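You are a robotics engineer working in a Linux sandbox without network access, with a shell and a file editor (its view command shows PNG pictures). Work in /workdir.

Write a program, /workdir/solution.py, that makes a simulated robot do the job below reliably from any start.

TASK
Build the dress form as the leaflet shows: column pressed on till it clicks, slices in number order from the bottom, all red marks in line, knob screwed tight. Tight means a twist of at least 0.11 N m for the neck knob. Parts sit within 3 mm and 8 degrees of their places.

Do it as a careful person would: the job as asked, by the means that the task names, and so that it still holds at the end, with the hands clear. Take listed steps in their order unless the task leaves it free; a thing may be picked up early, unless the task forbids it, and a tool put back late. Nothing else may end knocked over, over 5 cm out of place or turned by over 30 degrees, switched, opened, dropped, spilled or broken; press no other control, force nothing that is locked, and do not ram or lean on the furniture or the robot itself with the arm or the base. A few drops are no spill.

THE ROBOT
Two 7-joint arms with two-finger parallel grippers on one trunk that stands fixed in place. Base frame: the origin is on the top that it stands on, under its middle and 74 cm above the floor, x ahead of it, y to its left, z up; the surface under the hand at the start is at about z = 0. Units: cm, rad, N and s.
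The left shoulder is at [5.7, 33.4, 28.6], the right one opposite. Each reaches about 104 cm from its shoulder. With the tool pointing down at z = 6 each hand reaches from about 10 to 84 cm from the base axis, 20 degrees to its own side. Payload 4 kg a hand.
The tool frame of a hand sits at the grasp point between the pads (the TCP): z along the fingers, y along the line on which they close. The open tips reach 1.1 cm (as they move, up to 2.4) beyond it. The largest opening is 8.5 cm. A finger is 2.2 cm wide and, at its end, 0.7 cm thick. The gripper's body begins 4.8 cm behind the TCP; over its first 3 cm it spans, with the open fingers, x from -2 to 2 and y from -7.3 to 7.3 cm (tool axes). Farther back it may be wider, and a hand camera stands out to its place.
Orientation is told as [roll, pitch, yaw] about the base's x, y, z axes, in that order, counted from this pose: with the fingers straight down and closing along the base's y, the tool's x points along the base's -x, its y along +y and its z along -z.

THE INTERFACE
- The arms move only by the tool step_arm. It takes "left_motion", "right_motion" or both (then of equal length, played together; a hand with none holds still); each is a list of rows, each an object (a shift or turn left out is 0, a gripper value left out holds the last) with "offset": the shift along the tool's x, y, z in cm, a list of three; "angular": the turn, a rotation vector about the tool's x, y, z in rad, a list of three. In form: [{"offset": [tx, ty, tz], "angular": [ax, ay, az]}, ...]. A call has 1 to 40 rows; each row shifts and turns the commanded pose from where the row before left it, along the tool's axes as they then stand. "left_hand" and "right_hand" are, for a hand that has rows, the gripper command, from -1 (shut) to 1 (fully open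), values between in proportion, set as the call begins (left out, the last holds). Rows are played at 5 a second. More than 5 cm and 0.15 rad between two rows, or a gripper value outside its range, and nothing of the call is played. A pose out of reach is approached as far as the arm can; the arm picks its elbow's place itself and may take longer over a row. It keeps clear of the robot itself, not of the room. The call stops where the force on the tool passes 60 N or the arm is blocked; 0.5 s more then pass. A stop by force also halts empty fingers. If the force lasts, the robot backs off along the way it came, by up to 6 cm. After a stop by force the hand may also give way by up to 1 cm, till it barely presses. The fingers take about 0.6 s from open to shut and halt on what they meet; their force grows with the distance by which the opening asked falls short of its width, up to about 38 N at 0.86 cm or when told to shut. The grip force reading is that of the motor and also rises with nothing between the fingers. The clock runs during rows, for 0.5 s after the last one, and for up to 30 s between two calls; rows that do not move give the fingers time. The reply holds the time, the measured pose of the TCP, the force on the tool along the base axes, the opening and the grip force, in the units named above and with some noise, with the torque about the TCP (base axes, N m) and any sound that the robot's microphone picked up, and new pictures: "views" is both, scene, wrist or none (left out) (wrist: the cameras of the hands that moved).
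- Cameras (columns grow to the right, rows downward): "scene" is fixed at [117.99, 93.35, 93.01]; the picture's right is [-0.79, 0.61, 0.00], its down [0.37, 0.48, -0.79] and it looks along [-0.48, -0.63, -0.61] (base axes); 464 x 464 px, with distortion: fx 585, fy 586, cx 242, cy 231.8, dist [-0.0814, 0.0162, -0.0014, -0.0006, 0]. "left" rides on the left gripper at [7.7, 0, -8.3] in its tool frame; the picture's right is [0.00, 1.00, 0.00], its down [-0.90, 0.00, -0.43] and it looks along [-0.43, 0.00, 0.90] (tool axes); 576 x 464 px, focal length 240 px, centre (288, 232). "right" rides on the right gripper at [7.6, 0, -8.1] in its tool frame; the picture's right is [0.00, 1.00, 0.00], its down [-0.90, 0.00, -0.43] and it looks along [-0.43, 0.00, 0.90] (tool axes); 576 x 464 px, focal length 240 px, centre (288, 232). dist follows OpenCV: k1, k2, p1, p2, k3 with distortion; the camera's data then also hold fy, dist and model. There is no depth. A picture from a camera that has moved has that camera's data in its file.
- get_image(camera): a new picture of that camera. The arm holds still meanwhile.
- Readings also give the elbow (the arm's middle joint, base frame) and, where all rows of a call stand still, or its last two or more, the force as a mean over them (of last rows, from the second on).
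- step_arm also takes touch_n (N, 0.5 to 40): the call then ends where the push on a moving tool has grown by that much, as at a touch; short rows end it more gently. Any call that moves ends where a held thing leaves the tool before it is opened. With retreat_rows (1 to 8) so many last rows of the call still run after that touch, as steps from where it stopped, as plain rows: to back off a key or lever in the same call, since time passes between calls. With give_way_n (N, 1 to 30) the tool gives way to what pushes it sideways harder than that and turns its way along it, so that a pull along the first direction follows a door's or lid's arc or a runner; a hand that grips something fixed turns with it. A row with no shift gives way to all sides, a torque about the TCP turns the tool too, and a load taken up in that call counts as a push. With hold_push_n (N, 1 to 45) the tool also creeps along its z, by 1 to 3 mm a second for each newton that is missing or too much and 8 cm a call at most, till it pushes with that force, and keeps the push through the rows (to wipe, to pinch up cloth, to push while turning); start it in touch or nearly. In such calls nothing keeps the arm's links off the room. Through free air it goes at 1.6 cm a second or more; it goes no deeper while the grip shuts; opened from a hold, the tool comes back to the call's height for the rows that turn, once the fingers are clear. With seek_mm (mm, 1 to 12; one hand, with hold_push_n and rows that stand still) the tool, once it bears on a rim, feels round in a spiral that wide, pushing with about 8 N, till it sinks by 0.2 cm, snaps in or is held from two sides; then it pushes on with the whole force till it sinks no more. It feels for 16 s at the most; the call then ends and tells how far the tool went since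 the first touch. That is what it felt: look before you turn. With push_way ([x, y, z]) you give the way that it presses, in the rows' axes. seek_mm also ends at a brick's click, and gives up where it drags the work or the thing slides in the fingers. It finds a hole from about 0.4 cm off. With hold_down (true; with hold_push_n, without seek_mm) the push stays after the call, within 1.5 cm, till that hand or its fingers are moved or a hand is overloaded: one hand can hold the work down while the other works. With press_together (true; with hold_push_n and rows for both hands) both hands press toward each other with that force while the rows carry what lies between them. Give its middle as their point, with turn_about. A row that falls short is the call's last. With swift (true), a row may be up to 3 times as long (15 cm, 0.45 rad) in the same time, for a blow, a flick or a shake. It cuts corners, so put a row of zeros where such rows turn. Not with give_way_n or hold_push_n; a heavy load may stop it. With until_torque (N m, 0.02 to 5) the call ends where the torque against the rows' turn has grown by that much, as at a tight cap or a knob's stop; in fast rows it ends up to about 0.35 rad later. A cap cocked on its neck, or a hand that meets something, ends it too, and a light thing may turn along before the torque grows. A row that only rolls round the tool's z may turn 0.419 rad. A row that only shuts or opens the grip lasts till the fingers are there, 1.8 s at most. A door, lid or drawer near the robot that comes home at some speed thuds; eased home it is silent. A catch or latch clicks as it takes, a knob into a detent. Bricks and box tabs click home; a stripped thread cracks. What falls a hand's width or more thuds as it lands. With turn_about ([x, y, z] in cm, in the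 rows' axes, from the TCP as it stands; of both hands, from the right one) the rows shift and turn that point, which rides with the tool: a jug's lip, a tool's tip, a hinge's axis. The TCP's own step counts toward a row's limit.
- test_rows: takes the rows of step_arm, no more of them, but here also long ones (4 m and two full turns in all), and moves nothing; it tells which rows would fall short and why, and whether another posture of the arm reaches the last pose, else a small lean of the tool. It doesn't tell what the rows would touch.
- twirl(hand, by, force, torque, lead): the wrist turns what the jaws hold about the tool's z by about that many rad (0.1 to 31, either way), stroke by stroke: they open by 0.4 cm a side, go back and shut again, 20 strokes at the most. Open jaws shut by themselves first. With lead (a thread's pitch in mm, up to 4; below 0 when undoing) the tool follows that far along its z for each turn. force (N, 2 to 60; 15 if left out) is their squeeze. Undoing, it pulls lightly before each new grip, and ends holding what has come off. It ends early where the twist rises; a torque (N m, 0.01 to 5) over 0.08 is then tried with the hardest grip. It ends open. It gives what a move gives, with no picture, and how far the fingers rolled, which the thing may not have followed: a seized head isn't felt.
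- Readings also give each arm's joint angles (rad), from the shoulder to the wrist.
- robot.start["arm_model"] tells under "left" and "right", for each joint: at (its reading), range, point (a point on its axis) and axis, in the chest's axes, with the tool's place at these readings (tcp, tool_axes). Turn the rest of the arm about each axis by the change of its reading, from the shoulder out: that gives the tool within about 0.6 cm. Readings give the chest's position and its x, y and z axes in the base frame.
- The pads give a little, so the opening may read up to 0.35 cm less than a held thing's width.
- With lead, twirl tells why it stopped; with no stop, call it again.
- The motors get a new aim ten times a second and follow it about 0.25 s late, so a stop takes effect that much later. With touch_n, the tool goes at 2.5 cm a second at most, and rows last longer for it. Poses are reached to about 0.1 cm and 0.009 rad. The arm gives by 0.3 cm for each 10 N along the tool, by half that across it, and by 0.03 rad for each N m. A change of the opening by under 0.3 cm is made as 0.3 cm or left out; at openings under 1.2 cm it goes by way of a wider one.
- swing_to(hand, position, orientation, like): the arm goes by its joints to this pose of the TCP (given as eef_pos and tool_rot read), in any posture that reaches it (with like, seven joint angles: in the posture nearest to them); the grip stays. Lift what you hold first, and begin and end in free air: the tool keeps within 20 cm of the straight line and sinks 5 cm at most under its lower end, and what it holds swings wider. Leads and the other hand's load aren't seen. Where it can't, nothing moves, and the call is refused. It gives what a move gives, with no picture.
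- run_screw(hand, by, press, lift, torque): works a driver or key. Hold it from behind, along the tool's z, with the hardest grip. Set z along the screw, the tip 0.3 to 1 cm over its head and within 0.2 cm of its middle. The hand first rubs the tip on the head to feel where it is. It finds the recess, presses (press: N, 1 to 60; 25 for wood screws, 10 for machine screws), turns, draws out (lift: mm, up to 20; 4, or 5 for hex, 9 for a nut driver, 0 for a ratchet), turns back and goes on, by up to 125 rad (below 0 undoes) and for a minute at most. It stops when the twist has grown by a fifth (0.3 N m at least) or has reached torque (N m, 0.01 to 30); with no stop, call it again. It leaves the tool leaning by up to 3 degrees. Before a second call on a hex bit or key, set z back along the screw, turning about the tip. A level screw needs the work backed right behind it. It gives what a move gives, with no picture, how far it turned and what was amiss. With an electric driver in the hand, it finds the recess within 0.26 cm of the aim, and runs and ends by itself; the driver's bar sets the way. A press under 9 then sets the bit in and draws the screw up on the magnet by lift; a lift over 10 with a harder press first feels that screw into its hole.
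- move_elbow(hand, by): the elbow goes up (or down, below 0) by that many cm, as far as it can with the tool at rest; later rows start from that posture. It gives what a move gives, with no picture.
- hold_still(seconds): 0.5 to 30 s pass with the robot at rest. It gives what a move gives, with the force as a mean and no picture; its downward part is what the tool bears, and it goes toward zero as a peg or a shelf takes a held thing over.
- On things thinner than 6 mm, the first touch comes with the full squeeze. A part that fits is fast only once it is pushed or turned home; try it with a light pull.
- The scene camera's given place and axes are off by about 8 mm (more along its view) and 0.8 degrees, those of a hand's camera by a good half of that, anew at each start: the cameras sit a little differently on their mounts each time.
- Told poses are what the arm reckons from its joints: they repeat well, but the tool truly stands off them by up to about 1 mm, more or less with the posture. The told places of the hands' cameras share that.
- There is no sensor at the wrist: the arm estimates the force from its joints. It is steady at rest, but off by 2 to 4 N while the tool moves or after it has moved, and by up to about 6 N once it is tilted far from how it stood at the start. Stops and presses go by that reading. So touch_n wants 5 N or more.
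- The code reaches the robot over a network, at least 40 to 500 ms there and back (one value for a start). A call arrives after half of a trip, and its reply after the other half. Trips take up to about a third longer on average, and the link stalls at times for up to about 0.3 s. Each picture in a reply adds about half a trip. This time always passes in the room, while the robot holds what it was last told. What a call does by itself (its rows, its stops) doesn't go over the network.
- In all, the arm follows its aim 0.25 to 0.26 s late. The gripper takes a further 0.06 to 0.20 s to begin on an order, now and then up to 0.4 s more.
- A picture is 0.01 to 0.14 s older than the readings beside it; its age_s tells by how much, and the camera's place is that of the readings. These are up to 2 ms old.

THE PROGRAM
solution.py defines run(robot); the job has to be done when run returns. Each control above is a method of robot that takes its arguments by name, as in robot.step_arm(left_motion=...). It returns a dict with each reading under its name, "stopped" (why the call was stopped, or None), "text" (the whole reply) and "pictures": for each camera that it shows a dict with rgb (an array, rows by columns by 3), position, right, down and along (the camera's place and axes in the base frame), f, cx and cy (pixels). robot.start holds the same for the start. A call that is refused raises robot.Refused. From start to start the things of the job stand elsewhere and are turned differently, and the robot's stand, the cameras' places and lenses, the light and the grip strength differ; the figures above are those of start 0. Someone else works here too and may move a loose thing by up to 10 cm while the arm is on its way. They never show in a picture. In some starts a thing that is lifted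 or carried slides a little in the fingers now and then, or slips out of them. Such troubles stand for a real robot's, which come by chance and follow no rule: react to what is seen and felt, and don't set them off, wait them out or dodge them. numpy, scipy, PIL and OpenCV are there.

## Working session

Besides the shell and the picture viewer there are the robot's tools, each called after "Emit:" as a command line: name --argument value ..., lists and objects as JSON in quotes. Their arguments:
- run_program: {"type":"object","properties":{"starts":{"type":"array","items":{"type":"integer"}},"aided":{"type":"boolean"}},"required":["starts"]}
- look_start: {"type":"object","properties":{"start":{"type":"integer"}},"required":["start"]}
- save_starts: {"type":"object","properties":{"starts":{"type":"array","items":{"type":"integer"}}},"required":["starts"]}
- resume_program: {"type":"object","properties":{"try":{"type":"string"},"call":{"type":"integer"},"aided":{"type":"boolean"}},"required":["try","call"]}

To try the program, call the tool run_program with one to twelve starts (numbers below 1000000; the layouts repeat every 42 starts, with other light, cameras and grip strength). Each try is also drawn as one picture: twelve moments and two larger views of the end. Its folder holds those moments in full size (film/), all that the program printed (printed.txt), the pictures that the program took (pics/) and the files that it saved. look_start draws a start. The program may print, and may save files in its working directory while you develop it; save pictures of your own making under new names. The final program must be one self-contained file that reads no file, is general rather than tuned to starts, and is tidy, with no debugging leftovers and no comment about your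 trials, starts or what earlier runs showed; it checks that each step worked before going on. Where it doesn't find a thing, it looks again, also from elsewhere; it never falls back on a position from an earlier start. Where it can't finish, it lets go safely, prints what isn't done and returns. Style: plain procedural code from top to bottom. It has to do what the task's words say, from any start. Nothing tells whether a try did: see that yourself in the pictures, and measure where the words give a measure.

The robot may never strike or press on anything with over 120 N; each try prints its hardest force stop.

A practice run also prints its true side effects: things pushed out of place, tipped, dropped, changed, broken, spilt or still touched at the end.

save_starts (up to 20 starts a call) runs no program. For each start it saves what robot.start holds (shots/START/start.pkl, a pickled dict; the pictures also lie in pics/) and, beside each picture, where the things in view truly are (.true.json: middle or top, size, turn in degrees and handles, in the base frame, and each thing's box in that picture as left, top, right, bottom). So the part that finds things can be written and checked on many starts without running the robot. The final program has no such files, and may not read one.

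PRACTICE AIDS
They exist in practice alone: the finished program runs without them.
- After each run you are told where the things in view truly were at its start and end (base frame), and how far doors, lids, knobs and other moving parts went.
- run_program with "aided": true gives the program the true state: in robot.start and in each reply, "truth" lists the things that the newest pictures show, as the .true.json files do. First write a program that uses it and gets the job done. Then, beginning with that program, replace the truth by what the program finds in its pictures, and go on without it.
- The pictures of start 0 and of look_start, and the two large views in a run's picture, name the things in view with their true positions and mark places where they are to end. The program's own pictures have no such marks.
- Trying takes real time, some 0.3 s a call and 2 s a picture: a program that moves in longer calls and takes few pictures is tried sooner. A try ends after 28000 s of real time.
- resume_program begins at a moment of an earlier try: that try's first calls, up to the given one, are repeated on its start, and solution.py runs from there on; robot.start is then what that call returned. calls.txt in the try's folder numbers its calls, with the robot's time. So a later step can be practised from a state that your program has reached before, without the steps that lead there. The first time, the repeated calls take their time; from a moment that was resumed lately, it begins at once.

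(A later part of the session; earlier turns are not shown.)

```bash
cd /workdir/dev; cat p5_parts.py p6_survey.py
```

```text
# ---------------------------------------------------------------- finding the parts

def tones(rgb):
    """Colours as log ratios: red to green, green to blue, and the log of green."""
    red, green, blue = np.moveaxis(np.log(rgb + 4), -1, 0)
    return np.stack([red - green, green - blue, green], axis=-1)


def tones_at(view, points):
    """The tones at these points of the room, counted from the mat's; none for points that aren't shown."""
    pixels = project(view, points)
    return tones(sample(view["rgb"], pixels)[is_free(view, pixels)]) - state["tone"][view["hand"]]


def note_mat_tones(views):
    state["tone"] = {hand: np.zeros(3) for hand in HANDS}
    grid = plan_grid(state["mat"], MAT_HALF[0] - 1, MAT_HALF[1] - 1, 1.0, MAT_TOP).reshape(-1, 3)
    for hand in {view["hand"] for view in views}:
        seen = np.vstack([tones_at(view, grid) for view in views if view["hand"] == hand])
        state["tone"][hand] = np.median(seen[seen[:, 0] <= np.percentile(seen[:, 0], 75)], axis=0)


def on_plane(view, pixels, height):
    """Where the rays through these pixels of a hand's camera meet a level plane."""
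    picture, eye = view["picture"], camera(view)
    rays = np.c_[(pixels + 0.5 - (picture["cx"], picture["cy"])) / picture["f"], np.ones(len(pixels))] @ eye[:3, :3].T
    return eye[:3, 3] + rays * ((height - eye[2, 3]) / np.minimum(rays[:, 2], -0.05))[:, None]


def beyond_mat(place):
    """How far a place lies outside the mat's nearest edge (below 0: inside), and the way out there."""
    local = carry(inverse(state["mat"]), place)[:2]
    beyond = np.abs(local) - MAT_HALF
    k = np.argmax(beyond)
    return beyond[k], state["mat"][:3, k] * np.sign(local[k])


def patches(view):
    """Compact patches that stand out in the view: their middle, length, width, heading and tone."""
    if "patches" in view:
        return view["patches"]
    image = cv2.GaussianBlur(tones(view["rgb"]) - state["tone"][view["hand"]], (0, 0), 0.8).astype(np.float32)
    layers = ((image[..., 0], np.arange(0.15, 0.66, 0.04)), (image[..., 0] + image[..., 1], np.arange(0.2, 1.3, 0.05)),
              (image[..., 0] + image[..., 2], np.arange(-0.5, 1.4, 0.07)))
    view["patches"] = []
    for layer, levels in layers:
        for threshold in levels:
            for outline in cv2.findContours(np.uint8(layer > threshold), cv2.RETR_LIST, cv2.CHAIN_APPROX_NONE)[0]:
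                if 18 < len(outline) < 800 and cv2.contourArea(outline) > len(outline) ** 2 / 24:
                    view["patches"] += describe_patch(view, outline[:, 0].astype(float))
    return view["patches"]


def describe_patch(view, outline):
    rim = on_plane(view, outline, 2.0)
    sums = cv2.moments(rim[:, :2].astype(np.float32))
    if not 2 < sums["m00"] < 110:
        return []
    middle = np.array([sums["m10"] / sums["m00"], sums["m01"] / sums["m00"], 2.0])
    spreads, axes = np.linalg.eigh(np.array([[sums["mu20"], sums["mu11"]], [sums["mu11"], sums["mu02"]]]) / sums["m00"])
    width, length = 4 * np.sqrt(np.abs(spreads))
    inner = tones_at(view, middle + 0.65 * (rim[::2] - middle))
    if (sums["m00"] < 0.66 * width * length or len(inner) < 0.4 * len(rim) or beyond_mat(middle)[0] > 25
            or steepness(view, middle) < 0.55):
        return []
    return [{"middle": middle, "length": length, "width": width, "heading": math.atan2(axes[1, 1], axes[0, 1]),
             "tone": np.median(inner, axis=0)}]


def steepness(view, place):
    return unit(camera(view)[:3, 3] - place)[2]


def tone_miss(kind, tone):
    return np.linalg.norm((tone - LOOKS[kind][0]) * (1, 1, 0.2))


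def clues(kind, views):
    """Places where patches suit this kind of part, the best supported first."""
    shortest, longest, thinnest, widest = LOOKS[kind][1]
    found = [patch for view in views for patch in patches(view)
             if shortest < patch["length"] < longest and thinnest < patch["width"] < widest
             and tone_miss(kind, patch["tone"]) < (0.4 if kind == "collar" else 0.15)
             and block_distance(state["fixtures"]["leaflet"], patch["middle"]) > 0]
    result = []
    while found:
        middles = np.array([patch["middle"] for patch in found])
        gaps = np.linalg.norm(middles[:, None] - middles, axis=2)
        area = np.array([patch["length"] * patch["width"] for patch in found])
        near = gaps[np.argmax((gaps < 0.6) @ area ** 2)]
        group = [patch for patch, gap in zip(found, near) if gap < 0.6]
        result.append({"middle": middles[near < 0.6].mean(axis=0),
                       "heading": np.angle(np.mean([np.exp(2j * patch["heading"]) for patch in group])) / 2,
                       "size": np.median([(patch["width"], patch["length"]) for patch in group], axis=0)})
        found = [patch for patch, gap in zip(found, near) if gap > 1.0]
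    return result


def best_views(place, views, least=0.0):
    """The views that show this place best."""
    ring = place + np.c_[oval(2, 2, 2, count=8), np.zeros(8)]
    worth = [is_free(view, project(view, ring)).mean() ** 3 * steepness(view, place) ** 2
             / np.linalg.norm(camera(view)[:3, 3] - place) for view in views]
    return [views[k] for k in np.argsort(worth)[::-1][:3] if worth[k] > max(least, 0.25 * max(worth))]


def label_match(name, frame, views):
    """How well the top of a slice shows its number, up to 1."""
    points, ink = LABELS[name]
    matches, weights = [0.0], [1e-6]
    for view in views:
        pixels, sharpness = project(view, carry(frame, points)), pixels_per_cm(view, frame)
        if is_free(view, pixels).mean() > 0.9:
            blur = 0.95 / (sharpness * (points[0, 1, 0] - points[0, 0, 0]))
            seen = sample(view["rgb"], pixels)[..., 0]
            matches.append(np.corrcoef(-seen.ravel(), cv2.GaussianBlur(ink, (0, 0), blur).ravel())[0, 1])
            weights.append(sharpness ** 2)
    return np.average(np.nan_to_num(matches), weights=weights)


def red_match(name, frame, views):
    """How clearly the red mark shows where it should, up to 1."""
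    contrasts = [0.0]
    for view in views:
        on, left, right = (tones_at(view, carry(frame, RED_MARKS[name] + (x, 0, 0))) for x in (0, -0.55, 0.55))
        if min(len(on), len(left), len(right)) > 0:
            contrasts.append((on.mean(axis=0) - (left.mean(axis=0) + right.mean(axis=0)) / 2) @ (1, -0.5, 0))
    return float(np.clip(np.mean(contrasts[1:] or contrasts) / 0.2, 0, 1))


def match(name, frame, views):
    """How well a part at this pose explains the views by its edges, number and red mark, up to 1."""
    score = agreement(name, frame, views)
    if name in LABELS:
        above = [view for view in views if unit(carry(inverse(frame), camera(view)[:3, 3]))[2] > 0.3]
        if not above:
            return 0.75 * score
        return 0.45 * score + 0.45 * label_match(name, frame, above) + 0.1 * red_match(name, frame, above)
    if name in RED_MARKS and tilt(frame) < 0.6:
        return 0.8 * score + 0.2 * red_match(name, frame, views)
    return score


def likeness(name, frame, views):
    """The match, less a penalty where the tone isn't the part's."""
    skin = SHAPES[name]["skin"]
    inner = carry(frame, skin.mean(axis=0) + 0.65 * (skin - skin.mean(axis=0)))
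    seen = np.vstack([tones_at(view, inner) for view in views])
    if len(seen) < 10:
        return 0.0
    miss = tone_miss(KIND[name], np.median(seen, axis=0)) * (0.35 if name == "collar" else 1)
    return match(name, frame, views) - float(np.clip(3 * (miss - 0.08), 0, 0.5))


def refit(name, frame, views, near, far, axes=np.eye(3), enough=0.85):
    """The fit close to this pose or, if that isn't good enough, a clearly better one farther off; and its match."""
    best = fit(name, frame, views, near, axes)
    score = match(name, best, views)
    if score < enough:
        rival = fit(name, fit(name, frame, views, far, axes), views, np.divide(far, 3), axes)
        if match(name, rival, views) > score + 0.08:
            trace("   far fit", name, score, match(name, rival, views), apart(best, rival))  #D
            return rival, match(name, rival, views)
    return best, score


FLAT, SLOPING = (0.35, 0.35, 0.03, 0.006, 0.006, 0.12), (0.35, 0.35, 0.12, 0.05, 0.05, 0.12)
LYING, LEANING = (0.35, 0.35, 0.1, 0.05, 0.05, 0.2), (0.35, 0.35, 0.3, 0.15, 0.15, 0.2)


def slice_rests(name, middle, yaw):
    """The ways in which a slice may lie at a place, flat or across the mat's edge: (pose, spread)."""
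    _, front, back = SLICE_SIZES[SLICES.index(name) + 1]
    beyond, outward = beyond_mat(middle)
    from_middle = turn(z=yaw) @ shift(0, (front - back) / 2, -0.6)
    reach = np.max(carry(from_middle, SHAPES[name]["edges"][:, :3]) @ outward)
    poses = [(shift(*middle[:2], floor + 0.6) @ from_middle, FLAT)
             for floor, possible in ((MAT_TOP, beyond < 0.8), (0.0, beyond > reach - 0.8)) if possible]
    if -0.8 < beyond < reach + 0.8:
        angles = np.arange(0.05, 0.9, 0.01)
        misses = reach * np.sin(angles) + (max(beyond, 0.1) - 0.6 * np.sin(angles)) * np.tan(angles) - MAT_TOP
        slope = angles[np.argmin(np.abs(misses))]
        height = reach * math.sin(slope) + 0.6 * math.cos(slope)
        poses.append((shift(*middle[:2], height) @ turn(*np.cross(UP, outward) * slope) @ from_middle, SLOPING))
    return poses


def lowered(name, middle, axes):
    """The pose of a part with these axes that has sunk at this place onto the mat or the table."""
    frame = shift(*middle[:2]) @ axes @ shift(z=-SHAPES[name]["height"] / 2)
    points = carry(frame, SHAPES[name]["edges"][:, :3])
    on_mat = (np.abs(carry(inverse(state["mat"]), points)[:, :2]) < np.subtract(MAT_HALF, 0.2)).all(axis=1)
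    return shift(z=np.max(MAT_TOP * on_mat - points[:, 2])) @ frame


def overturned_rests(name, middle, yaw):
    """The ways in which a slice may lie on its rim or on what stands on it: (pose, spread)."""
    _, front, back = SLICE_SIZES[SLICES.index(name) + 1]
    prop = STUD_TOP - SLICE_THICKNESS if name == SLICES[-1] else PEG_HEIGHT
    rolls = [math.atan2(prop, 0.3 - front), -math.atan2(prop, 0.3 - back), math.pi / 2, -math.pi / 2, math.pi]
    return [(lowered(name, middle, turn(z=yaw + by) @ turn(x=roll)), LEANING) for roll in rolls for by in (0, math.pi)]


def resting_poses(name, middle, yaw):
    """The ways in which a part may lie at a place, the likeliest first: (pose, spread)."""
    if name in SLICES:
        upright = slice_rests(name, middle, yaw) + slice_rests(name, middle, yaw + math.pi)
        return upright + (overturned_rests(name, middle, yaw) if name == missing()[0] else [])
    beyond, height = beyond_mat(middle)[0], SHAPES[name]["height"]
    floors = [MAT_TOP] * int(beyond < 1.0) + [0.0] * int(beyond > 0.5)
    poses = [(level((*middle[:2], floor), yaw), FLAT) for floor in floors]
    if name == "collar":
        poses.insert(0, (level((*middle[:2], POST_TOP), 0), (0.35, 0.35, 0.05, 0.01, 0.01, 0.01)))
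        poses += [(lowered(name, middle, turn(z=k * math.pi / 4) @ turn(y=0.7)), LEANING) for k in range(8)]
    if name == "knob":
        poses += [(level((*middle[:2], floor + height), 0) @ turn(y=math.pi), (0.35, 0.35, 0.05, 0.05, 0.05, 0.01))
                  for floor in floors]
    if name in ("column", "neck", "knob"):
        radius, slope = {"column": (1.72, 0.1), "neck": (1.2, 0.0), "knob": (1.25, 0.0)}[name]
        yaws = yaw + np.array([0, 4, 2, 6, 1, 5, 3, 7]) * math.pi / 4
        poses += [(level((*middle[:2], floor + radius), one) @ turn(y=math.pi / 2 - slope) @ shift(z=-0.52 * height), LYING)
                  for floor in floors for one in yaws[::2 if name == "neck" else 1]]
        if abs(beyond) < 2.5:
            poses += [(lowered(name, middle, turn(z=one) @ turn(y=lean)), LEANING)
                      for one in yaws for lean in (1.15, 1.85, 0.6)]
    return poses


def spun(name, frame, views):
    """The fit of the foot or the column after finding how it is turned about its own axis."""
    frame = max((frame @ turn(z=by) for by in np.arange(0, 2 * math.pi, 0.09)), key=lambda one: likeness(name, one, views))
    return fit(name, frame, views, (0.05, 0.05, 0.03, 0.01, 0.01, 0.06), frame[:3, :3])


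def explain(names, clue, views):
    """Which of these like parts suits a clue best: (score, name, pose)."""
    def size_miss(name):
        return np.abs(np.sort(np.ptp(SHAPES[name]["skin"], axis=0)[:2]) + 0.3 - clue["size"]).sum()

    best, views = (0.0, None, None), best_views(clue["middle"], views)
    for name in sorted(names, key=size_miss) if views else ():
        for start, spread in resting_poses(name, clue["middle"], clue["heading"]):
            if spread == LEANING and best[0] > 0.7:
                break
            frame = fit(name, start, views, spread)
            best = max(best, (likeness(name, frame, views) - 0.05 * (spread == LEANING), name, frame),
                       key=lambda one: one[0])
        if best[0] > 0.76:
            break
    score, name, frame = best
    if name in ("foot", "column"):
        frame = spun(name, frame, views)
        score = likeness(name, frame, views)
    return score, name, frame


def taken(place):
    """Whether a known part is at this place."""
    return any(block_distance(block(part["pose"], *size), np.r_[place[:2], part["pose"][2, 3] + 0.6]) < 0.2
               for name, part in state["parts"].items() if part["score"] > 0
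               for size in SHAPES[name]["blocks"])


def search(kind, views):
    """Notes the parts of this kind that the views show at places where no part is known."""
    names = [name for name in ORDER if KIND[name] == kind and not state["parts"][name]["built"]]
    for clue in clues(kind, views)[:8 + 4 * len(names)]:
        if all(state["parts"][name]["score"] > 0.62 for name in names):
            break
        if not taken(clue["middle"]):
            score, name, frame = explain(names, clue, views)
            if DEBUG: print("   ", kind, clue["middle"][:2].round(1), name, round(float(score), 2))  #D
            if score > 0.35 and score > state["parts"][name]["score"]:
                state["parts"][name].update(pose=frame, score=score)
DEBUG=0  #D


# ---------------------------------------------------------------- the survey and close looks

KINDS = ("foot", "orange", "pale", "column", "collar", "knob", "neck")
ON_TABLE = np.array([0.5, 0.5, 1e-3, 1e-4, 1e-4, 0.05])


def locate_mat():
    """Finds the mat roughly with the fixed camera, again with the hands out of the way. Tells whether it did."""
    views = [make_view(state["robot"].start["pictures"]["scene"])]
    for _ in range(2):
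        mat, contrast = find_mat(views, shift(50), 40, np.arange(-1.57, 1.57, 0.05), 1.0)
        note_mat(find_mat(views, mat, 3, np.arange(-0.05, 0.051, 0.01), 0.3)[0], 7)
        note_leaflet(leaflet_at(-18, 0), LEAFLET_HALF[0] + 11)
        trace("mat", show(state["mat"]), contrast)  #D
        for hand in HANDS:
            park(hand)
        views.append(photograph("scene"))
    return contrast > 0.08


def overview(height=33):
    """Views of the whole mat and its surroundings, each half from the hand on that side."""
    mat, views = state["mat"], []
    for hand, side in zip(HANDS, (1, -1)):
        for along, across in ((38, 5), (24, -5), (8, 8)):
            views.append(look_at(carry(mat, (across, side * along, 2)), height, [hand], heading(mat), math.pi))
        first = yaw_and_lean(tool(hand))[0]
        for by in (0, 2.1, 4.2):
            views.append(look_at(carry(mat, (2, 0, 2)), height - 10, [hand], first + by))
    return [view for view in views if view]


def calibrate(views, names, reaches):
    """Fits the cameras' mounts together with the mat and those of these parts that lie flat."""
    parts = state["parts"]
    names = [name for name in names if parts[name]["score"] > 0.5 and tilt(parts[name]["pose"]) < 0.03]
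    flat = [level((*parts[name]["pose"][:2, 3], MAT_TOP * (parts[name]["pose"][2, 3] > 0.6)), heading(parts[name]["pose"]))
            for name in names]
    items = [(name, frame, np.diag(ON_TABLE)) for name, frame in zip(["mat"] + names, [state["mat"]] + flat)]
    mat, *frames = adjust(items, views, reaches, mounts=True)
    note_mat(mat, MAT_TOP)
    for name, frame in zip(names, frames):
        parts[name]["pose"] = frame
    for view in views:
        view.pop("patches", None)


def survey():
    """Finds the mat and the parts, and learns how the hands' cameras sit. Tells whether the foot was found."""
    if not locate_mat():
        return False
    for height in (33, 39):
        views = overview(height)
        if {view["hand"] for view in views} == set(HANDS):
            note_mat(find_mat(views, state["mat"], 4, np.arange(-0.05, 0.051, 0.01), 0.3)[0], MAT_TOP)
            note_mat_tones(views)
            calibrate(views, [], (1.0, 1.0, 0.6, 0.3, 0.2, 0.1))
            find_leaflet(views)
            search("foot", views)
            calibrate(views, ["foot"], (0.5, 0.3, 0.2, 0.1, 0.05))
            for kind in KINDS:
                search(kind, views)
            calibrate(views, ["foot"] + SLICES, (0.2, 0.1, 0.05, 0.05))
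            trace("survey", len(views), [(n, round(float(p["score"]), 2)) for n, p in state["parts"].items() if p["score"] < 0.7], [np.round(apart(np.eye(4), m), 3) for m in state["mount"].values()])  #D
            if state["parts"]["foot"]["pose"] is not None:
                note_foot()
                return True
    return False


def note_foot():
    foot = state["parts"]["foot"]
    foot.update(pose=level((*foot["pose"][:2, 3], MAT_TOP * (foot["pose"][2, 3] > 0.6)), heading(foot["pose"])), built=True)
    state["axis"] = foot["pose"]


def middle_of(name):
    return carry(state["parts"][name]["pose"], (0, 0, SHAPES[name]["height"] / 2))


def loose_parts():
    return [name for name, part in state["parts"].items() if part["pose"] is not None and not part["built"]]


def confirm(name, views):
    """Updates a loose part, or the one that is there instead, from close views. Tells whether it is there."""
    part, middle = state["parts"][name], middle_of(name)
    on_stack = np.linalg.norm((middle - state["axis"][:3, 3])[:2]) < 3 and name != "foot"
    if views and (name in SLICES or on_stack):
        frame = fit(name, part["pose"], views, LEANING if on_stack else FLAT if tilt(part["pose"]) < 0.03 else SLOPING)
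        score = likeness(name, frame, views)
        if score > (0.45 if on_stack else 0.72):
            part.update(pose=frame, score=score)
            return True
    rivals = [one for one in ORDER if KIND[one] == KIND[name] and not state["parts"][one]["built"]]
    clue = min([one for one in clues(KIND[name], views) if np.linalg.norm(one["middle"][:2] - middle[:2]) < 2.0]
               or [{"middle": middle, "heading": heading(part["pose"]), "size": np.zeros(2)}],
               key=lambda one: np.linalg.norm(one["middle"][:2] - middle[:2]))
    score, found, frame = explain(rivals, clue, views)
    trace("confirm", name, found, score, show(frame) if found else "")  #D
    part["score"] = 0.0
    if score > 0.45:
        state["parts"][found].update(pose=frame, score=score)
    return part["score"] > 0


def close_views(name):
    """One close view of a slice that lies flat, else two from different sides."""
    middle, frame = middle_of(name), state["parts"][name]["pose"]
    views = [look_at(middle, 17, HANDS, heading(frame) if name in SLICES else None, math.pi)]
    if views[0] and not (name in SLICES and tilt(frame) < 0.03 and state["parts"][name]["score"] > 0):
        hand = views[0]["hand"]
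        views.append(look_at(middle, 16, [hand], yaw_and_lean(tool(hand))[0], leans=(0.55, 0.7)))
    return [view for view in views if view]


def hide_stack(view):
    """Takes the pixels that the stack covers out of a view."""
    for name in ORDER[1:]:
        if state["parts"][name]["built"]:
            pixels = project(view, carry(state["parts"][name]["pose"], SHAPES[name]["skin"] * (1.1, 1.1, 1)))
            cv2.fillConvexPoly(view["free"], cv2.convexHull(np.clip(pixels, -3000, 3000).astype(np.int32)), 0)
    return view


def look_again(targets, distance):
    """Looks at these places, checks the loose parts that show there and seeks those that are missing."""
    views = [hide_stack(view) for view in (look_at(target, distance) for target in targets) if view]
    for name in loose_parts() if views else ():
        part, shown = state["parts"][name], best_views(middle_of(name), views, 0.016)
        if shown and part["score"] > 0:
            frame, _ = refit(name, part["pose"], shown, (0.1, 0.1, 0.02, 0.005, 0.005, 0.03), SLOPING)
            score = likeness(name, frame, shown)
            part.update({"pose": frame, "score": score} if score > 0.45 else {"score": 0.0})
    for kind in KINDS if views else ():
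        search(kind, views)
    trace("looked again", len(views), [(n, round(float(p["score"]), 2)) for n, p in state["parts"].items() if p["score"] < 0.62 and not p["built"]])  #D


def round_about(name):
    """Three places on the table about a part's last place."""
    return np.c_[middle_of(name)[:2] + oval(5, 5, 5, count=3), np.full(3, 2.0)]


def sweep(across, along):
    """Places in rows across the mat, from its left end to its right."""
    return [carry(state["mat"], (x, y, 2)) for k, y in enumerate(along) for x in across[::(-1) ** k]]


def find(name):
    """Looks at a part closely; if it isn't there, round that place, then over the mat, then beyond it."""
    part = state["parts"][name]
    searches = [(sweep((-6, 8), (36, 13, -13, -36)), 32), (sweep((-12, 3, 20), (52, 32, 11, -11, -32, -52)), 26)]
    if part["pose"] is not None:
        if confirm(name, close_views(name)):
            return True
        searches.insert(0, (round_about(name), 26))
    for targets, distance in searches:
        look_again(targets, distance)
        if part["score"] > 0 and confirm(name, close_views(name)):
            return True
    return False
```

```bash
cd /workdir/dev; cat p7_grip.py p8_build.py
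```

```text
# ---------------------------------------------------------------- choosing a grip

ROUND_GRIPS = {  # height of the gripped place, width there, how far the fingertips may pass it
    "column": (4.2, 3.76, (0.9, 0.45)), "neck": (1.1, 2.4, (0.65, 0.3)),
    "collar": (0.2, 2.66, (0.55, 0.27)), "knob": (1.15, 2.48, (0.7, 0.3))}
ANY_WAY_ROUND = ("neck", "collar", "knob")
STEEPEST, STRAIGHT = 1.0, 0.33
HOVER_RISE, HOVER_BACK, APPROACH = 5.3, 8.0, 6.0


def grip_at(place, spin, lean, depth, width, slide=0.0):
    """The tool's pose in a part's frame when the fingers close on this place."""
    return (shift(*place) @ turn(z=spin) @ turn(y=lean) @ pose(axes=DOWNWARD)
            @ shift(slide, 0, depth - tip_reach(width)))


def grips_down_to(place, spin, width, cost):
    """Grips at many leans whose fingers' lowest corner is level with this place and beside it."""
    grips = []
    for lean in (0, -0.12, 0.12, -0.3, 0.3, -0.55, 0.55, -0.8, 0.8):
        for slide in (0, -0.6, 0.6) if lean == 0 else (math.copysign(min(0.8, 2.2 * abs(lean)), lean),):
            depth = -(1.1 - abs(slide)) * math.tan(abs(lean))
            grips.append((grip_at(place, spin, lean, depth, width, slide), width, cost + 1.5 * abs(lean) + 0.4 * abs(slide)))
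    return grips


def slice_grips(name, frame):
    """Ways to grip a slice, by its rim or by what stands on it: (tool pose in its frame, width, cost)."""
    half_width, front, back = SLICE_SIZES[SLICES.index(name) + 1]
    grips = []
    for spin in (0, math.pi):
        for height in (0.2, 0.35, 0.5):
            grips += grips_down_to((0, (back - front) / 2, height), spin, front + back, 3 * (height - 0.2))
            if half_width < 3.9:
                grips += grips_down_to((0, 0, height), spin + math.pi / 2, 2 * half_width, 1.0 + 3 * (height - 0.2))
        if name != SLICES[-1]:
            grips += grips_down_to((0, 0, SLICE_THICKNESS - 0.06), spin + math.pi / 2, 2 * PEG_OFFSET + 0.69, 2.0)
    if name == SLICES[-1]:
        for spin in np.arange(8) * math.pi / 4:
            grips += grips_down_to((0, 0, SLICE_THICKNESS + 0.4), spin, 0.6, 2.5)
    return grips + (overturned_grips(name, frame) if tilt(frame) > 1.2 else [])


def overturned_grips(name, frame):
    """Ways to grip an overturned slice by its rim, the better the nearer they come from its top side."""
    half_width, front, back = SLICE_SIZES[SLICES.index(name) + 1]
    spans = [(0, (back - front) / 2, front + back)] + [(math.pi / 2, 0, 2 * half_width)] * (half_width < 3.9)
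    leans, grips = np.outer((1.05, 1.2, 1.9, 2.05, 2.2, 2.3, 2.4, 3.0), (1, -1)).ravel(), []
    for (spin, y, width), more, lean, slide, height in product(spans, (0, math.pi), leans, (0, -0.7, 0.7), (0.6, 0.35)):
        grip = grip_at((0, y, height), spin + more, lean, 0.25, width, slide)
        grips.append((grip, width, 5 * abs(lean) + abs(slide) - height + 3 * abs((frame @ grip)[2, 1])))
    return grips


def round_grips(name, frame):
    """Ways to grip a turned part, across its axis or from end to end: (tool pose in its frame, width, cost)."""
    height, width, depths = ROUND_GRIPS[name]
    standing = math.sin(tilt(frame)) < 0.2
    ahead = frame[:3, :3].T @ (state["mat"][:3, 0] if standing else UP)
    first, grips = math.atan2(ahead[1], ahead[0]), []
    for spin in first + (np.arange(12) * math.pi / 6 if standing else np.add.outer((0, math.pi), (0, -0.3, 0.3)).ravel()):
        skew = abs((frame @ turn(z=spin))[2, 1])
        for lean in np.outer((0, 0.15, 0.3, 0.55, 0.75, 0.9, 1.25, 1.57, 1.9, 2.25, 2.45), (1, -1)).ravel()[1:]:
            if math.cos(STEEPEST) < (frame @ turn(z=spin) @ turn(y=lean))[2, 2]:
                grips += [(grip_at((0, 0, height), spin, lean, depth, width, slide), width,
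                           depths[0] - depth + 1.5 * abs(lean) + 3 * skew + 1.5 * abs(slide))
                          for depth in depths for slide in ((0,) if standing and name == "knob" else (0, -0.55, 0.55))]
    if name in ("neck", "knob") and not standing:
        length = SHAPES[name]["height"]
        grips += [(shift(z=length / 2) @ turn(z=first + spin) @ turn(y=math.pi / 2)
                   @ grip_at((0, 0, 0), side * math.pi / 2, 0, depth, length), length, 4 - depth)
                  for spin in (0, -0.4, 0.4, -0.8, 0.8) for side in (-1, 1) for depth in (0.6, 0.3)]
    return grips


def slant(grip):
    """The angle between the fingers and the part's axis."""
    return math.acos(np.clip(-grip[2, 2], -1, 1))


def resting_axes(name, grip):
    """How a part that is held by this grip can be put down: upright if the wrist allows.

    Else a turned part goes on its side, and a slice on its edge so that it tips upright, or on its face again.
    """
    back, beyond = -grip[:3, 2], slant(grip) - STEEPEST
    if beyond < 0.1:
        return np.eye(4)
    if name in SLICES:
        return turn(*unit(np.cross(back, UP)) * min(beyond, 1.15)) if beyond < 1.5 else turn(y=math.pi)
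    slope = 0.1 if name == "column" else 0.0
    return turn(*-lean_to(unit(back * (1, 1, 0)) * math.cos(slope) + UP * math.sin(slope)))


def overhang(axes, name, grip, width):
    """How far the fingers stand out under a part that they hold by this grip and with these axes."""
    spheres = hand_spheres(width)
    lowest = np.min(carry(axes @ grip, spheres[:, :3])[:, 2] - spheres[:, 3])
    return max(0.0, carry(axes, SHAPES[name]["skin"])[:, 2].min() - lowest)


def last_built():
    return [name for name in ORDER if state["parts"][name]["built"] or name == "foot"][-1]


def seat_of(name):
    """Where a part is to sit, going by the last one that is in place."""
    below = last_built()
    height = sum(SHAPES[one]["height"] for one in ORDER[ORDER.index(below):ORDER.index(name)])
    return state["parts"][below]["pose"] @ shift(z=height)


def seats(name):
    return np.array([seat_of(name) @ turn(z=k * math.pi / 4) for k in range(8 if name in ANY_WAY_ROUND else 1)])


def hover(frames):
    """Tool poses above and behind these, from which the camera sees the held part and its seat."""
    result = frames.copy()
    result[..., :3, 3] += HOVER_RISE * UP - HOVER_BACK * unit(frames[..., :3, 0] * (1, 1, 0))
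    return result


def seating_costs(hand, name, grips, width):
    """For each grip and each seat, the cost of bringing the part there."""
    goals = (seats(name)[None] @ grips[:, None]).reshape(-1, 4, 4)
    spheres = np.vstack([hand_spheres(width), hand_spheres(min(FULL_OPENING, width + 1.2))])
    cost = ease(hand, goals, spheres, [name], -0.05 if name == "collar" else 0.1)
    good = np.isfinite(cost)
    if good.any():
        cost[good] += ease(hand, hover(goals[good]), spheres, [name]) / 2
    return cost.reshape(len(grips), -1)


def setbacks(goals):
    """A cost for each tool pose that is like one that has failed."""
    return np.array([sum(3.0 for failed in state["failed"] if np.less(apart(failed, goal), (1, 0.25)).all())
                     for goal in goals])


def grip_plans(name):
    """Grips for a part where it lies, the best first: (cost, hand, part's pose, grip, width, opening, final)."""
    frames = [state["parts"][name]["pose"]]
    if name == "neck":
        frames.append(frames[0] @ shift(z=SHAPES[name]["height"]) @ turn(y=math.pi))
    plans = []
    for frame in frames:
        options = [option for option in (slice_grips if name in SLICES else round_grips)(name, frame)
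                   if slant(frame @ option[0]) < STEEPEST]
        for width in {option[1] for option in options}:
            grips, _, costs = map(np.array, zip(*[option for option in options if option[1] == width]))
            for hand in HANDS:
                plans += plans_at_width(hand, name, frame, grips, width, costs)
    return sorted(plans, key=lambda plan: plan[0])


def plans_at_width(hand, name, frame, grips, width, costs):
    goals, slants = frame @ grips, np.array([slant(grip) for grip in grips])
    openings = np.minimum(FULL_OPENING, width + np.array([0.65, 1.2] if name in SLICES else [0.65, 1.2, 2.0]))
    least = -0.12 if name == "collar" else 0.08
    taking = np.array([ease(hand, goals, np.vstack([hand_spheres(width), hand_spheres(opening)]), [name], least)
                       + 0.4 / (opening - width) for opening in openings])
    costs = costs + taking.min(axis=0) + effort(hand, goals) + setbacks(goals)
    good = np.isfinite(costs)
    if good.any():
        costs[good] += ease(hand, goals[good] @ shift(z=-APPROACH), hand_spheres(FULL_OPENING)) / 2
    seating = np.full(len(grips), np.inf)
    straight = np.isfinite(costs) & (slants < STRAIGHT)
    if name == "knob":
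        straight &= (slants < 0.1) & (state["braces"][other(hand)] is not None)
    if straight.any():
        seating[straight] = seating_costs(hand, name, grips[straight], width).min(axis=1)
    falls = np.array([overhang(resting_axes(name, grip), name, grip, width) for grip in grips])
    costs += np.where(np.isfinite(seating), seating, np.where(slants < STEEPEST, 8 + 8 * falls, 14 + falls))
    return [(costs[k], hand, frame, grips[k], width, openings[taking[:, k].argmin()], np.isfinite(seating[k]))
            for k in np.argsort(costs)[:4] if np.isfinite(costs[k])]


# ---------------------------------------------------------------- taking and putting down

IN_HAND, SLID = (0.15, 0.05, 0.1, 0.02, 0.02, 0.03), (0.5, 0.05, 0.5, 0.03, 0.22, 0.06)
KNOB_SLID = (0.5, 0.05, 0.5, 0.02, 0.02, 0.02)
ON_STACK, ASKEW = (0.13, 0.13, 0.03, 0.004, 0.004, 0.03), (0.4, 0.4, 0.35, 0.1, 0.1, 0.12)


def close_on(hand, goal, width, opening, back):
    """Goes in with open fingers and shuts them. Tells whether they hold this width; if not, goes the way back."""
    move(hand, [shift(*3 * back) @ goal], opening, rest=1)
    move(hand, [goal], stride=0.5, touch_n=8)
    if apart(tool(hand), goal)[0] < 0.27:
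        move(hand, [], 0.0, rest=3)
        trace("   shut", width_of(hand), width, state["reply"][hand + "_grip_force"], (tool(hand) - goal)[:3, 3] * 10, state["reply"][hand + "_ft_force"])  #D
        if max(0.35, width - 0.5) < width_of(hand) < width + 0.25:
            return True
        move(hand, [shift(*0.8 * back) @ aim(hand)], opening, stride=0.2)
    trace("   close_on failed", (tool(hand) - goal)[:3, 3] * 10, said()[:200])  #D
    move(hand, [shift(*APPROACH * back) @ goal], stride=2)
    return False


def pick(name, plan):
    """Takes a part as planned and lifts it. Tells whether the hand holds it."""
    _, hand, frame, grip, width, opening, _ = plan
    take_turn(hand)
    if travel(hand, frame @ grip @ shift(z=-APPROACH), FULL_OPENING, rest=2):
        views = [photograph(hand)]
        seen = fit(name, frame, views, (0.2, 0.2, 0.03, 0.01, 0.01, 0.05))
        way = [seen @ grip @ shift(z=-back) for back in (4, 2, 0)] + [raised(seen @ grip, by) for by in (2, 4.5, 7)]
        trace("pick", name, hand, show(seen), apart(seen, frame)[0], likeness(name, seen, views), "slant", slant(grip), "open", opening - width, "cost", plan[0])  #D
        if (likeness(name, seen, views) > 0.4 and apart(seen, frame)[0] < 0.6
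                and is_clear(hand, way, hand_spheres(opening), [name])):
            state["parts"][name]["pose"] = seen
            if close_on(hand, seen @ grip, width, opening, -(seen @ grip)[:3, 2]):
                in_hand = inverse(tool(hand)) @ seen
                state["load"][hand] = (name, shift(y=(inverse(grip) - in_hand)[1, 3]) @ in_hand)
                state["parts"][name].update(pose=None, score=0.0)
                if move(hand, [raised(aim(hand), by) for by in (0.7, 1.7, 3.5, 7)]) or holds(hand):
                    return True
            else:
                look_again(round_about(name)[:2], 22)
    state["failed"].append(frame @ grip)
    return False


def look_in_hand(hand, views):
    """Notes how the part sits in the fingers. Tells whether the views show it."""
    name, in_hand = state["load"][hand]
    frame, score = refit(name, tool(hand) @ in_hand, views, IN_HAND, KNOB_SLID if name == "knob" else SLID,
                         tool(hand)[:3, :3])
    change = inverse(tool(hand)) @ frame @ inverse(in_hand)  #D
    trace("   in hand", (inverse(tool(hand)) @ frame - in_hand)[:3, 3] * 10, rotation_vector(change[:3, :3]) * 1000, score)  #D
    if score > 0.35:
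        state["load"][hand] = (name, inverse(tool(hand)) @ frame)
    return score > 0.35


def let_go(hand):
    """Opens the fingers a little and draws them off the part."""
    name, in_hand = state["load"][hand]
    state["parts"][name].update(pose=tool(hand) @ in_hand, score=0.5)
    state["load"][hand] = None
    move(hand, [], min(FULL_OPENING, width_of(hand) + 1.3), rest=3)
    move(hand, [aim(hand) @ shift(z=-by) for by in (0.7, 1.7, 3.2, 5)])


def free_spots(name, avoided):
    """Places on the mat with room round them, and a cost for each."""
    spots = plan_grid(state["mat"], MAT_HALF[0] - 5, MAT_HALF[1] - 11, 2.0, MAT_TOP).reshape(-1, 3)
    others = obstacles([name, "mat", "table", "leaflet"]) + [block(frame, *disc(2, -2, 2)) for frame in avoided]
    room = np.min([block_distance(one, spots + 0.6 * UP) for one in others], axis=0) - SHAPES[name]["blocks"][0][0]
    from_foot = np.linalg.norm(spots - state["axis"][:3, 3], axis=1)
    cost = (np.maximum(0, 3 - room) + 50 * (room < 0.5) + 0.25 * np.maximum(0, 18 - from_foot)
            + 0.05 * np.linalg.norm(spots[:, :2] - (50, 0), axis=1))
    chosen = np.argsort(cost)[:40]
    return spots[chosen], cost[chosen]


def place_to_put(hand, avoided):
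    """The pose in which the held part can best be put down and taken again, or None."""
    name, in_hand = state["load"][hand]
    axes, (spots, spot_costs) = resting_axes(name, inverse(in_hand)), free_spots(name, avoided)
    fall, fingers = overhang(axes, name, inverse(in_hand), width_of(hand)), hand_spheres(width_of(hand) + 1.3)
    options = []
    for yaw in np.arange(12) * math.pi / 6:
        frames = np.array([lowered(name, spot, turn(z=yaw) @ axes) for spot in spots])
        goals = raised(frames @ inverse(in_hand), fall)
        costs = spot_costs + ease(hand, goals, fingers, least=-0.15) + effort(hand, goals)
        for stage in (raised(goals, 5), goals @ shift(z=-5)):
            costs += ease(hand, stage, fingers) / 2
        if np.isfinite(costs.min()):
            state["parts"][name]["pose"] = frames[np.argmin(costs)]
            options.append((costs.min() + min([plan[0] for plan in grip_plans(name)] + [40]), frames[np.argmin(costs)]))
            state["parts"][name]["pose"] = None
    trace("   places", len(options), "fall", fall)  #D
    return raised(min(options, key=lambda option: option[0])[1], fall) if options else None


def put_down(hand):
    """Sets the held part on a free place of the mat. Tells whether it did."""
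    avoided = []
    for tries_left in range(5, -1, -1):
        frame = place_to_put(hand, avoided) if holds(hand) else None
        if frame is None:
            break
        avoided.append(frame)
        if travel(hand, raised(frame @ inverse(state["load"][hand][1]), 5), rest=2):
            look_in_hand(hand, [photograph(hand)])
            goal = frame @ inverse(state["load"][hand][1])
            way = [raised(goal, 3), raised(goal, 1), goal @ shift(z=-2.5), goal @ shift(z=-5)]
            if is_clear(hand, way, hand_spheres(width_of(hand) + 1.3)):
                move(hand, [raised(goal, 2.2)])
                move(hand, [raised(goal, -0.15)], stride=0.3, touch_n=6)
                trace("put down", show(frame), bool(state["reply"]["stopped"]), (tool(hand) - goal)[:3, 3] * 10, state["reply"][hand + "_ft_force"])  #D
                if holds(hand) and ((tool(hand) - goal)[2, 3] < 0.8 or tries_left < 3):
                    let_go(hand)
                    return True
                move(hand, [raised(goal, 5)])
    return False


def make_room(name):
    """Moves the nearest loose neighbour of a part aside. Tells whether it did."""
    gaps = {one: np.linalg.norm(middle_of(one) - middle_of(name)) for one in loose_parts() if one != name}
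    for neighbour in sorted(gaps, key=gaps.get)[:4]:
        plans = grip_plans(neighbour) if gaps[neighbour] < 16 and confirm(neighbour, close_views(neighbour)) else []
        trace("make room", name, neighbour, len(plans))  #D
        if plans and pick(neighbour, plans[0]):
            return put_down(plans[0][1])
    return False


# ---------------------------------------------------------------- mounting

ENGAGEMENT = {"column": 1.4, "neck": 3.1, "collar": 1.1, "knob": 0.8}
OFFSETS = ((0, 0), (0, 0), (0.12, 0), (-0.12, 0), (0, 0.12), (0, -0.12))


def look_at_stack(views):
    """Notes where the top of the stack is, or that its top part is to be sought. Tells whether the views show it."""
    below = last_built()
    part = state["parts"][below]
    frame, score = refit(below, part["pose"], views, ON_STACK, (0.5, 0.5, 0.03, 0.004, 0.004, 0.12), enough=0.7)
    trace("   stack", below, show(frame), (frame - part["pose"])[:3, 3] * 10, score, "off axis", (frame - state["axis"])[:2, 3] * 10)  #D
    if score > 0.35:
        part["pose"] = level((*frame[:2, 3], part["pose"][2, 3]), heading(frame))
        if below in ORDER[:3]:
            seen = raised(part["pose"], (state["axis"] - part["pose"])[2, 3])
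            state["axis"] = blend(state["axis"], seen, 0.4 if apart(state["axis"], seen)[0] < 0.3 else 1)
    elif below != "column":
        part.update(score=0.0, built=False)
    return score > 0.35


def line_up(hand, spin):
    """Brings the held part over the stack and looks at both. Tells the tool's pose that seats it, or None."""
    name, in_hand = state["load"][hand]
    if not travel(hand, hover(seat_of(name) @ turn(z=spin) @ inverse(in_hand)), rest=2):
        return None
    views = [photograph(hand)]
    if not (look_in_hand(hand, views) and look_at_stack(views)):
        return None
    goal = seat_of(name) @ turn(z=spin) @ inverse(state["load"][hand][1])
    fingers = hand_spheres(width_of(hand))
    return goal if np.isfinite(ease(hand, goal[None], fingers, [name], -0.25)[0]) else None


def straightening(name):
    """The small shift and turn that take up a slice's play toward the foot's axis and mark."""
    seat = seat_of(name)
    way = np.clip((state["axis"] - seat)[:2, 3], -0.1, 0.1)
    by = np.clip(wrap(heading(state["axis"]) - heading(seat)), -0.02, 0.02)
    return shift(*way) @ seat @ turn(z=by) @ inverse(seat) if name in SLICES[1:] else np.eye(4)


def lower_on(hand, goal):
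    """Lowers the held part till it bears. Tells how far the tool stays above the goal."""
    name = state["load"][hand][0]
    depth = ENGAGEMENT.get(name, PEG_HEIGHT)
    above = raised(goal, depth + 0.35)
    move(hand, [raised(above, 1.5), above], rest=1)
    miss = (above - tool(hand))[:3, 3] * (1, 1, 0)
    if np.linalg.norm(miss) > 0.05:
        move(hand, [shift(*0.7 * miss) @ aim(hand)], rest=1)
    start = aim(hand)
    trace("   steer", miss * 10, (tool(hand) - above)[:3, 3] * 10)  #D
    if holds(hand):
        move(hand, [raised(start, -0.35 - 0.6 * depth), straightening(name) @ raised(start, -depth - 0.45)],
             stride=0.2, touch_n=8)
    trace("   down", (tool(hand) - goal)[:3, 3] * 10, bool(state["reply"]["stopped"]), state["reply"][hand + "_ft_force"])  #D
    if holds(hand) and name != "knob" and (tool(hand) - goal)[2, 3] > 0.3:
        move(hand, [], rest=10, hold_push_n=10, seek_mm=3)
        trace("   seek", (tool(hand) - goal)[:3, 3] * 10, state["reply"][hand + "_ft_force"], said()[:200])  #D
    return (tool(hand) - goal)[2, 3]


def clicked():
    return "snap" in state["heard"] or "click" in state["heard"]


def press_column(hand):
    """Presses on the column's head with shut fingertips between its pegs, harder and harder till it clicks."""
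    head = seat_of("column") @ shift(z=SHAPES["column"]["height"])
    goals = np.array([head @ grip_at((0, 0, 0), side * math.pi / 2, 0, 0, 0) for side in (-1, 1)])
    goal = goals[np.argmin(ease(hand, goals, hand_spheres(0), ["column"]) + effort(hand, goals))]
    if travel(hand, raised(goal, 3), 0.0, rest=3):
        move(hand, [raised(goal, PEG_HEIGHT + 0.6)], rest=1)
        move(hand, [raised(goal, -0.3)], stride=0.3, touch_n=8)
        trace("   touch", (tool(hand) - goal)[:3, 3] * 10, state["reply"][hand + "_ft_force"])  #D
        for push in (20, 32, 45):
            if not clicked():
                move(hand, [], rest=12, hold_push_n=push)
                trace("   press", push, (tool(hand) - goal)[:3, 3] * 10, state["reply"][hand + "_ft_force"])  #D
        move(hand, [raised(tool(hand), 3)], stride=1)


def note_seated(name):
    """Notes a part as built if it is at its seat, upright and with its mark in line. Tells whether it is."""
    part, seat = state["parts"][name], seat_of(name)
    off, turned = (part["pose"] - seat)[:3, 3], abs(wrap(heading(part["pose"]) - heading(seat)))
    sits = (part["score"] > 0.35 and np.linalg.norm(off[:2]) < 0.35 and abs(off[2]) < 0.25
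            and tilt(part["pose"]) < 0.07 and (name in ANY_WAY_ROUND or turned < 0.12))
    if np.linalg.norm(off[:2]) < 3: trace("   placed" if sits else "   NOT PLACED", show(part["pose"]), off * 10, part["score"])  #D
    if (clicked() and np.linalg.norm(off) < 2) if name == "column" else sits:
        part.update(pose=level((*part["pose"][:2, 3], seat[2, 3]), heading(part["pose"])) if sits else seat, built=True)
    return part["built"]


def check_seat(hand, name, seat, goal):
    """Looks at a part that was let go on the stack and notes whether it sits there."""
    if not travel(hand, hover(goal), FULL_OPENING, rest=2):
        look_at(seat[:3, 3], 17, [hand])
    frame, score = refit(name, seat, [photograph(hand)], ON_STACK, ASKEW, enough=0.55)
    state["parts"][name].update(pose=frame, score=score)
    note_seated(name)


def mount(hand):
    """Sets the held part on the stack, trying a little to each side where it doesn't sink home."""
    name, in_hand = state["load"][hand]
    costs = seating_costs(hand, name, inverse(in_hand)[None], width_of(hand))[0]
    spin = np.argmin(costs + effort(hand, seats(name) @ inverse(in_hand))) * math.pi / 4
    for offset in OFFSETS:
        goal = line_up(hand, spin) if holds(hand) else None
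        if goal is None:
            return
        if lower_on(hand, shift(*offset) @ goal) < (0.6 if name == "column" else 0.3) and holds(hand):
            seat = seat_of(name) @ turn(z=spin)
            let_go(hand)
            if name == "column" and not clicked():
                press_column(hand)
            check_seat(hand, name, seat, goal)
            return
        move(hand, [raised(aim(hand), 3)], stride=1)
```

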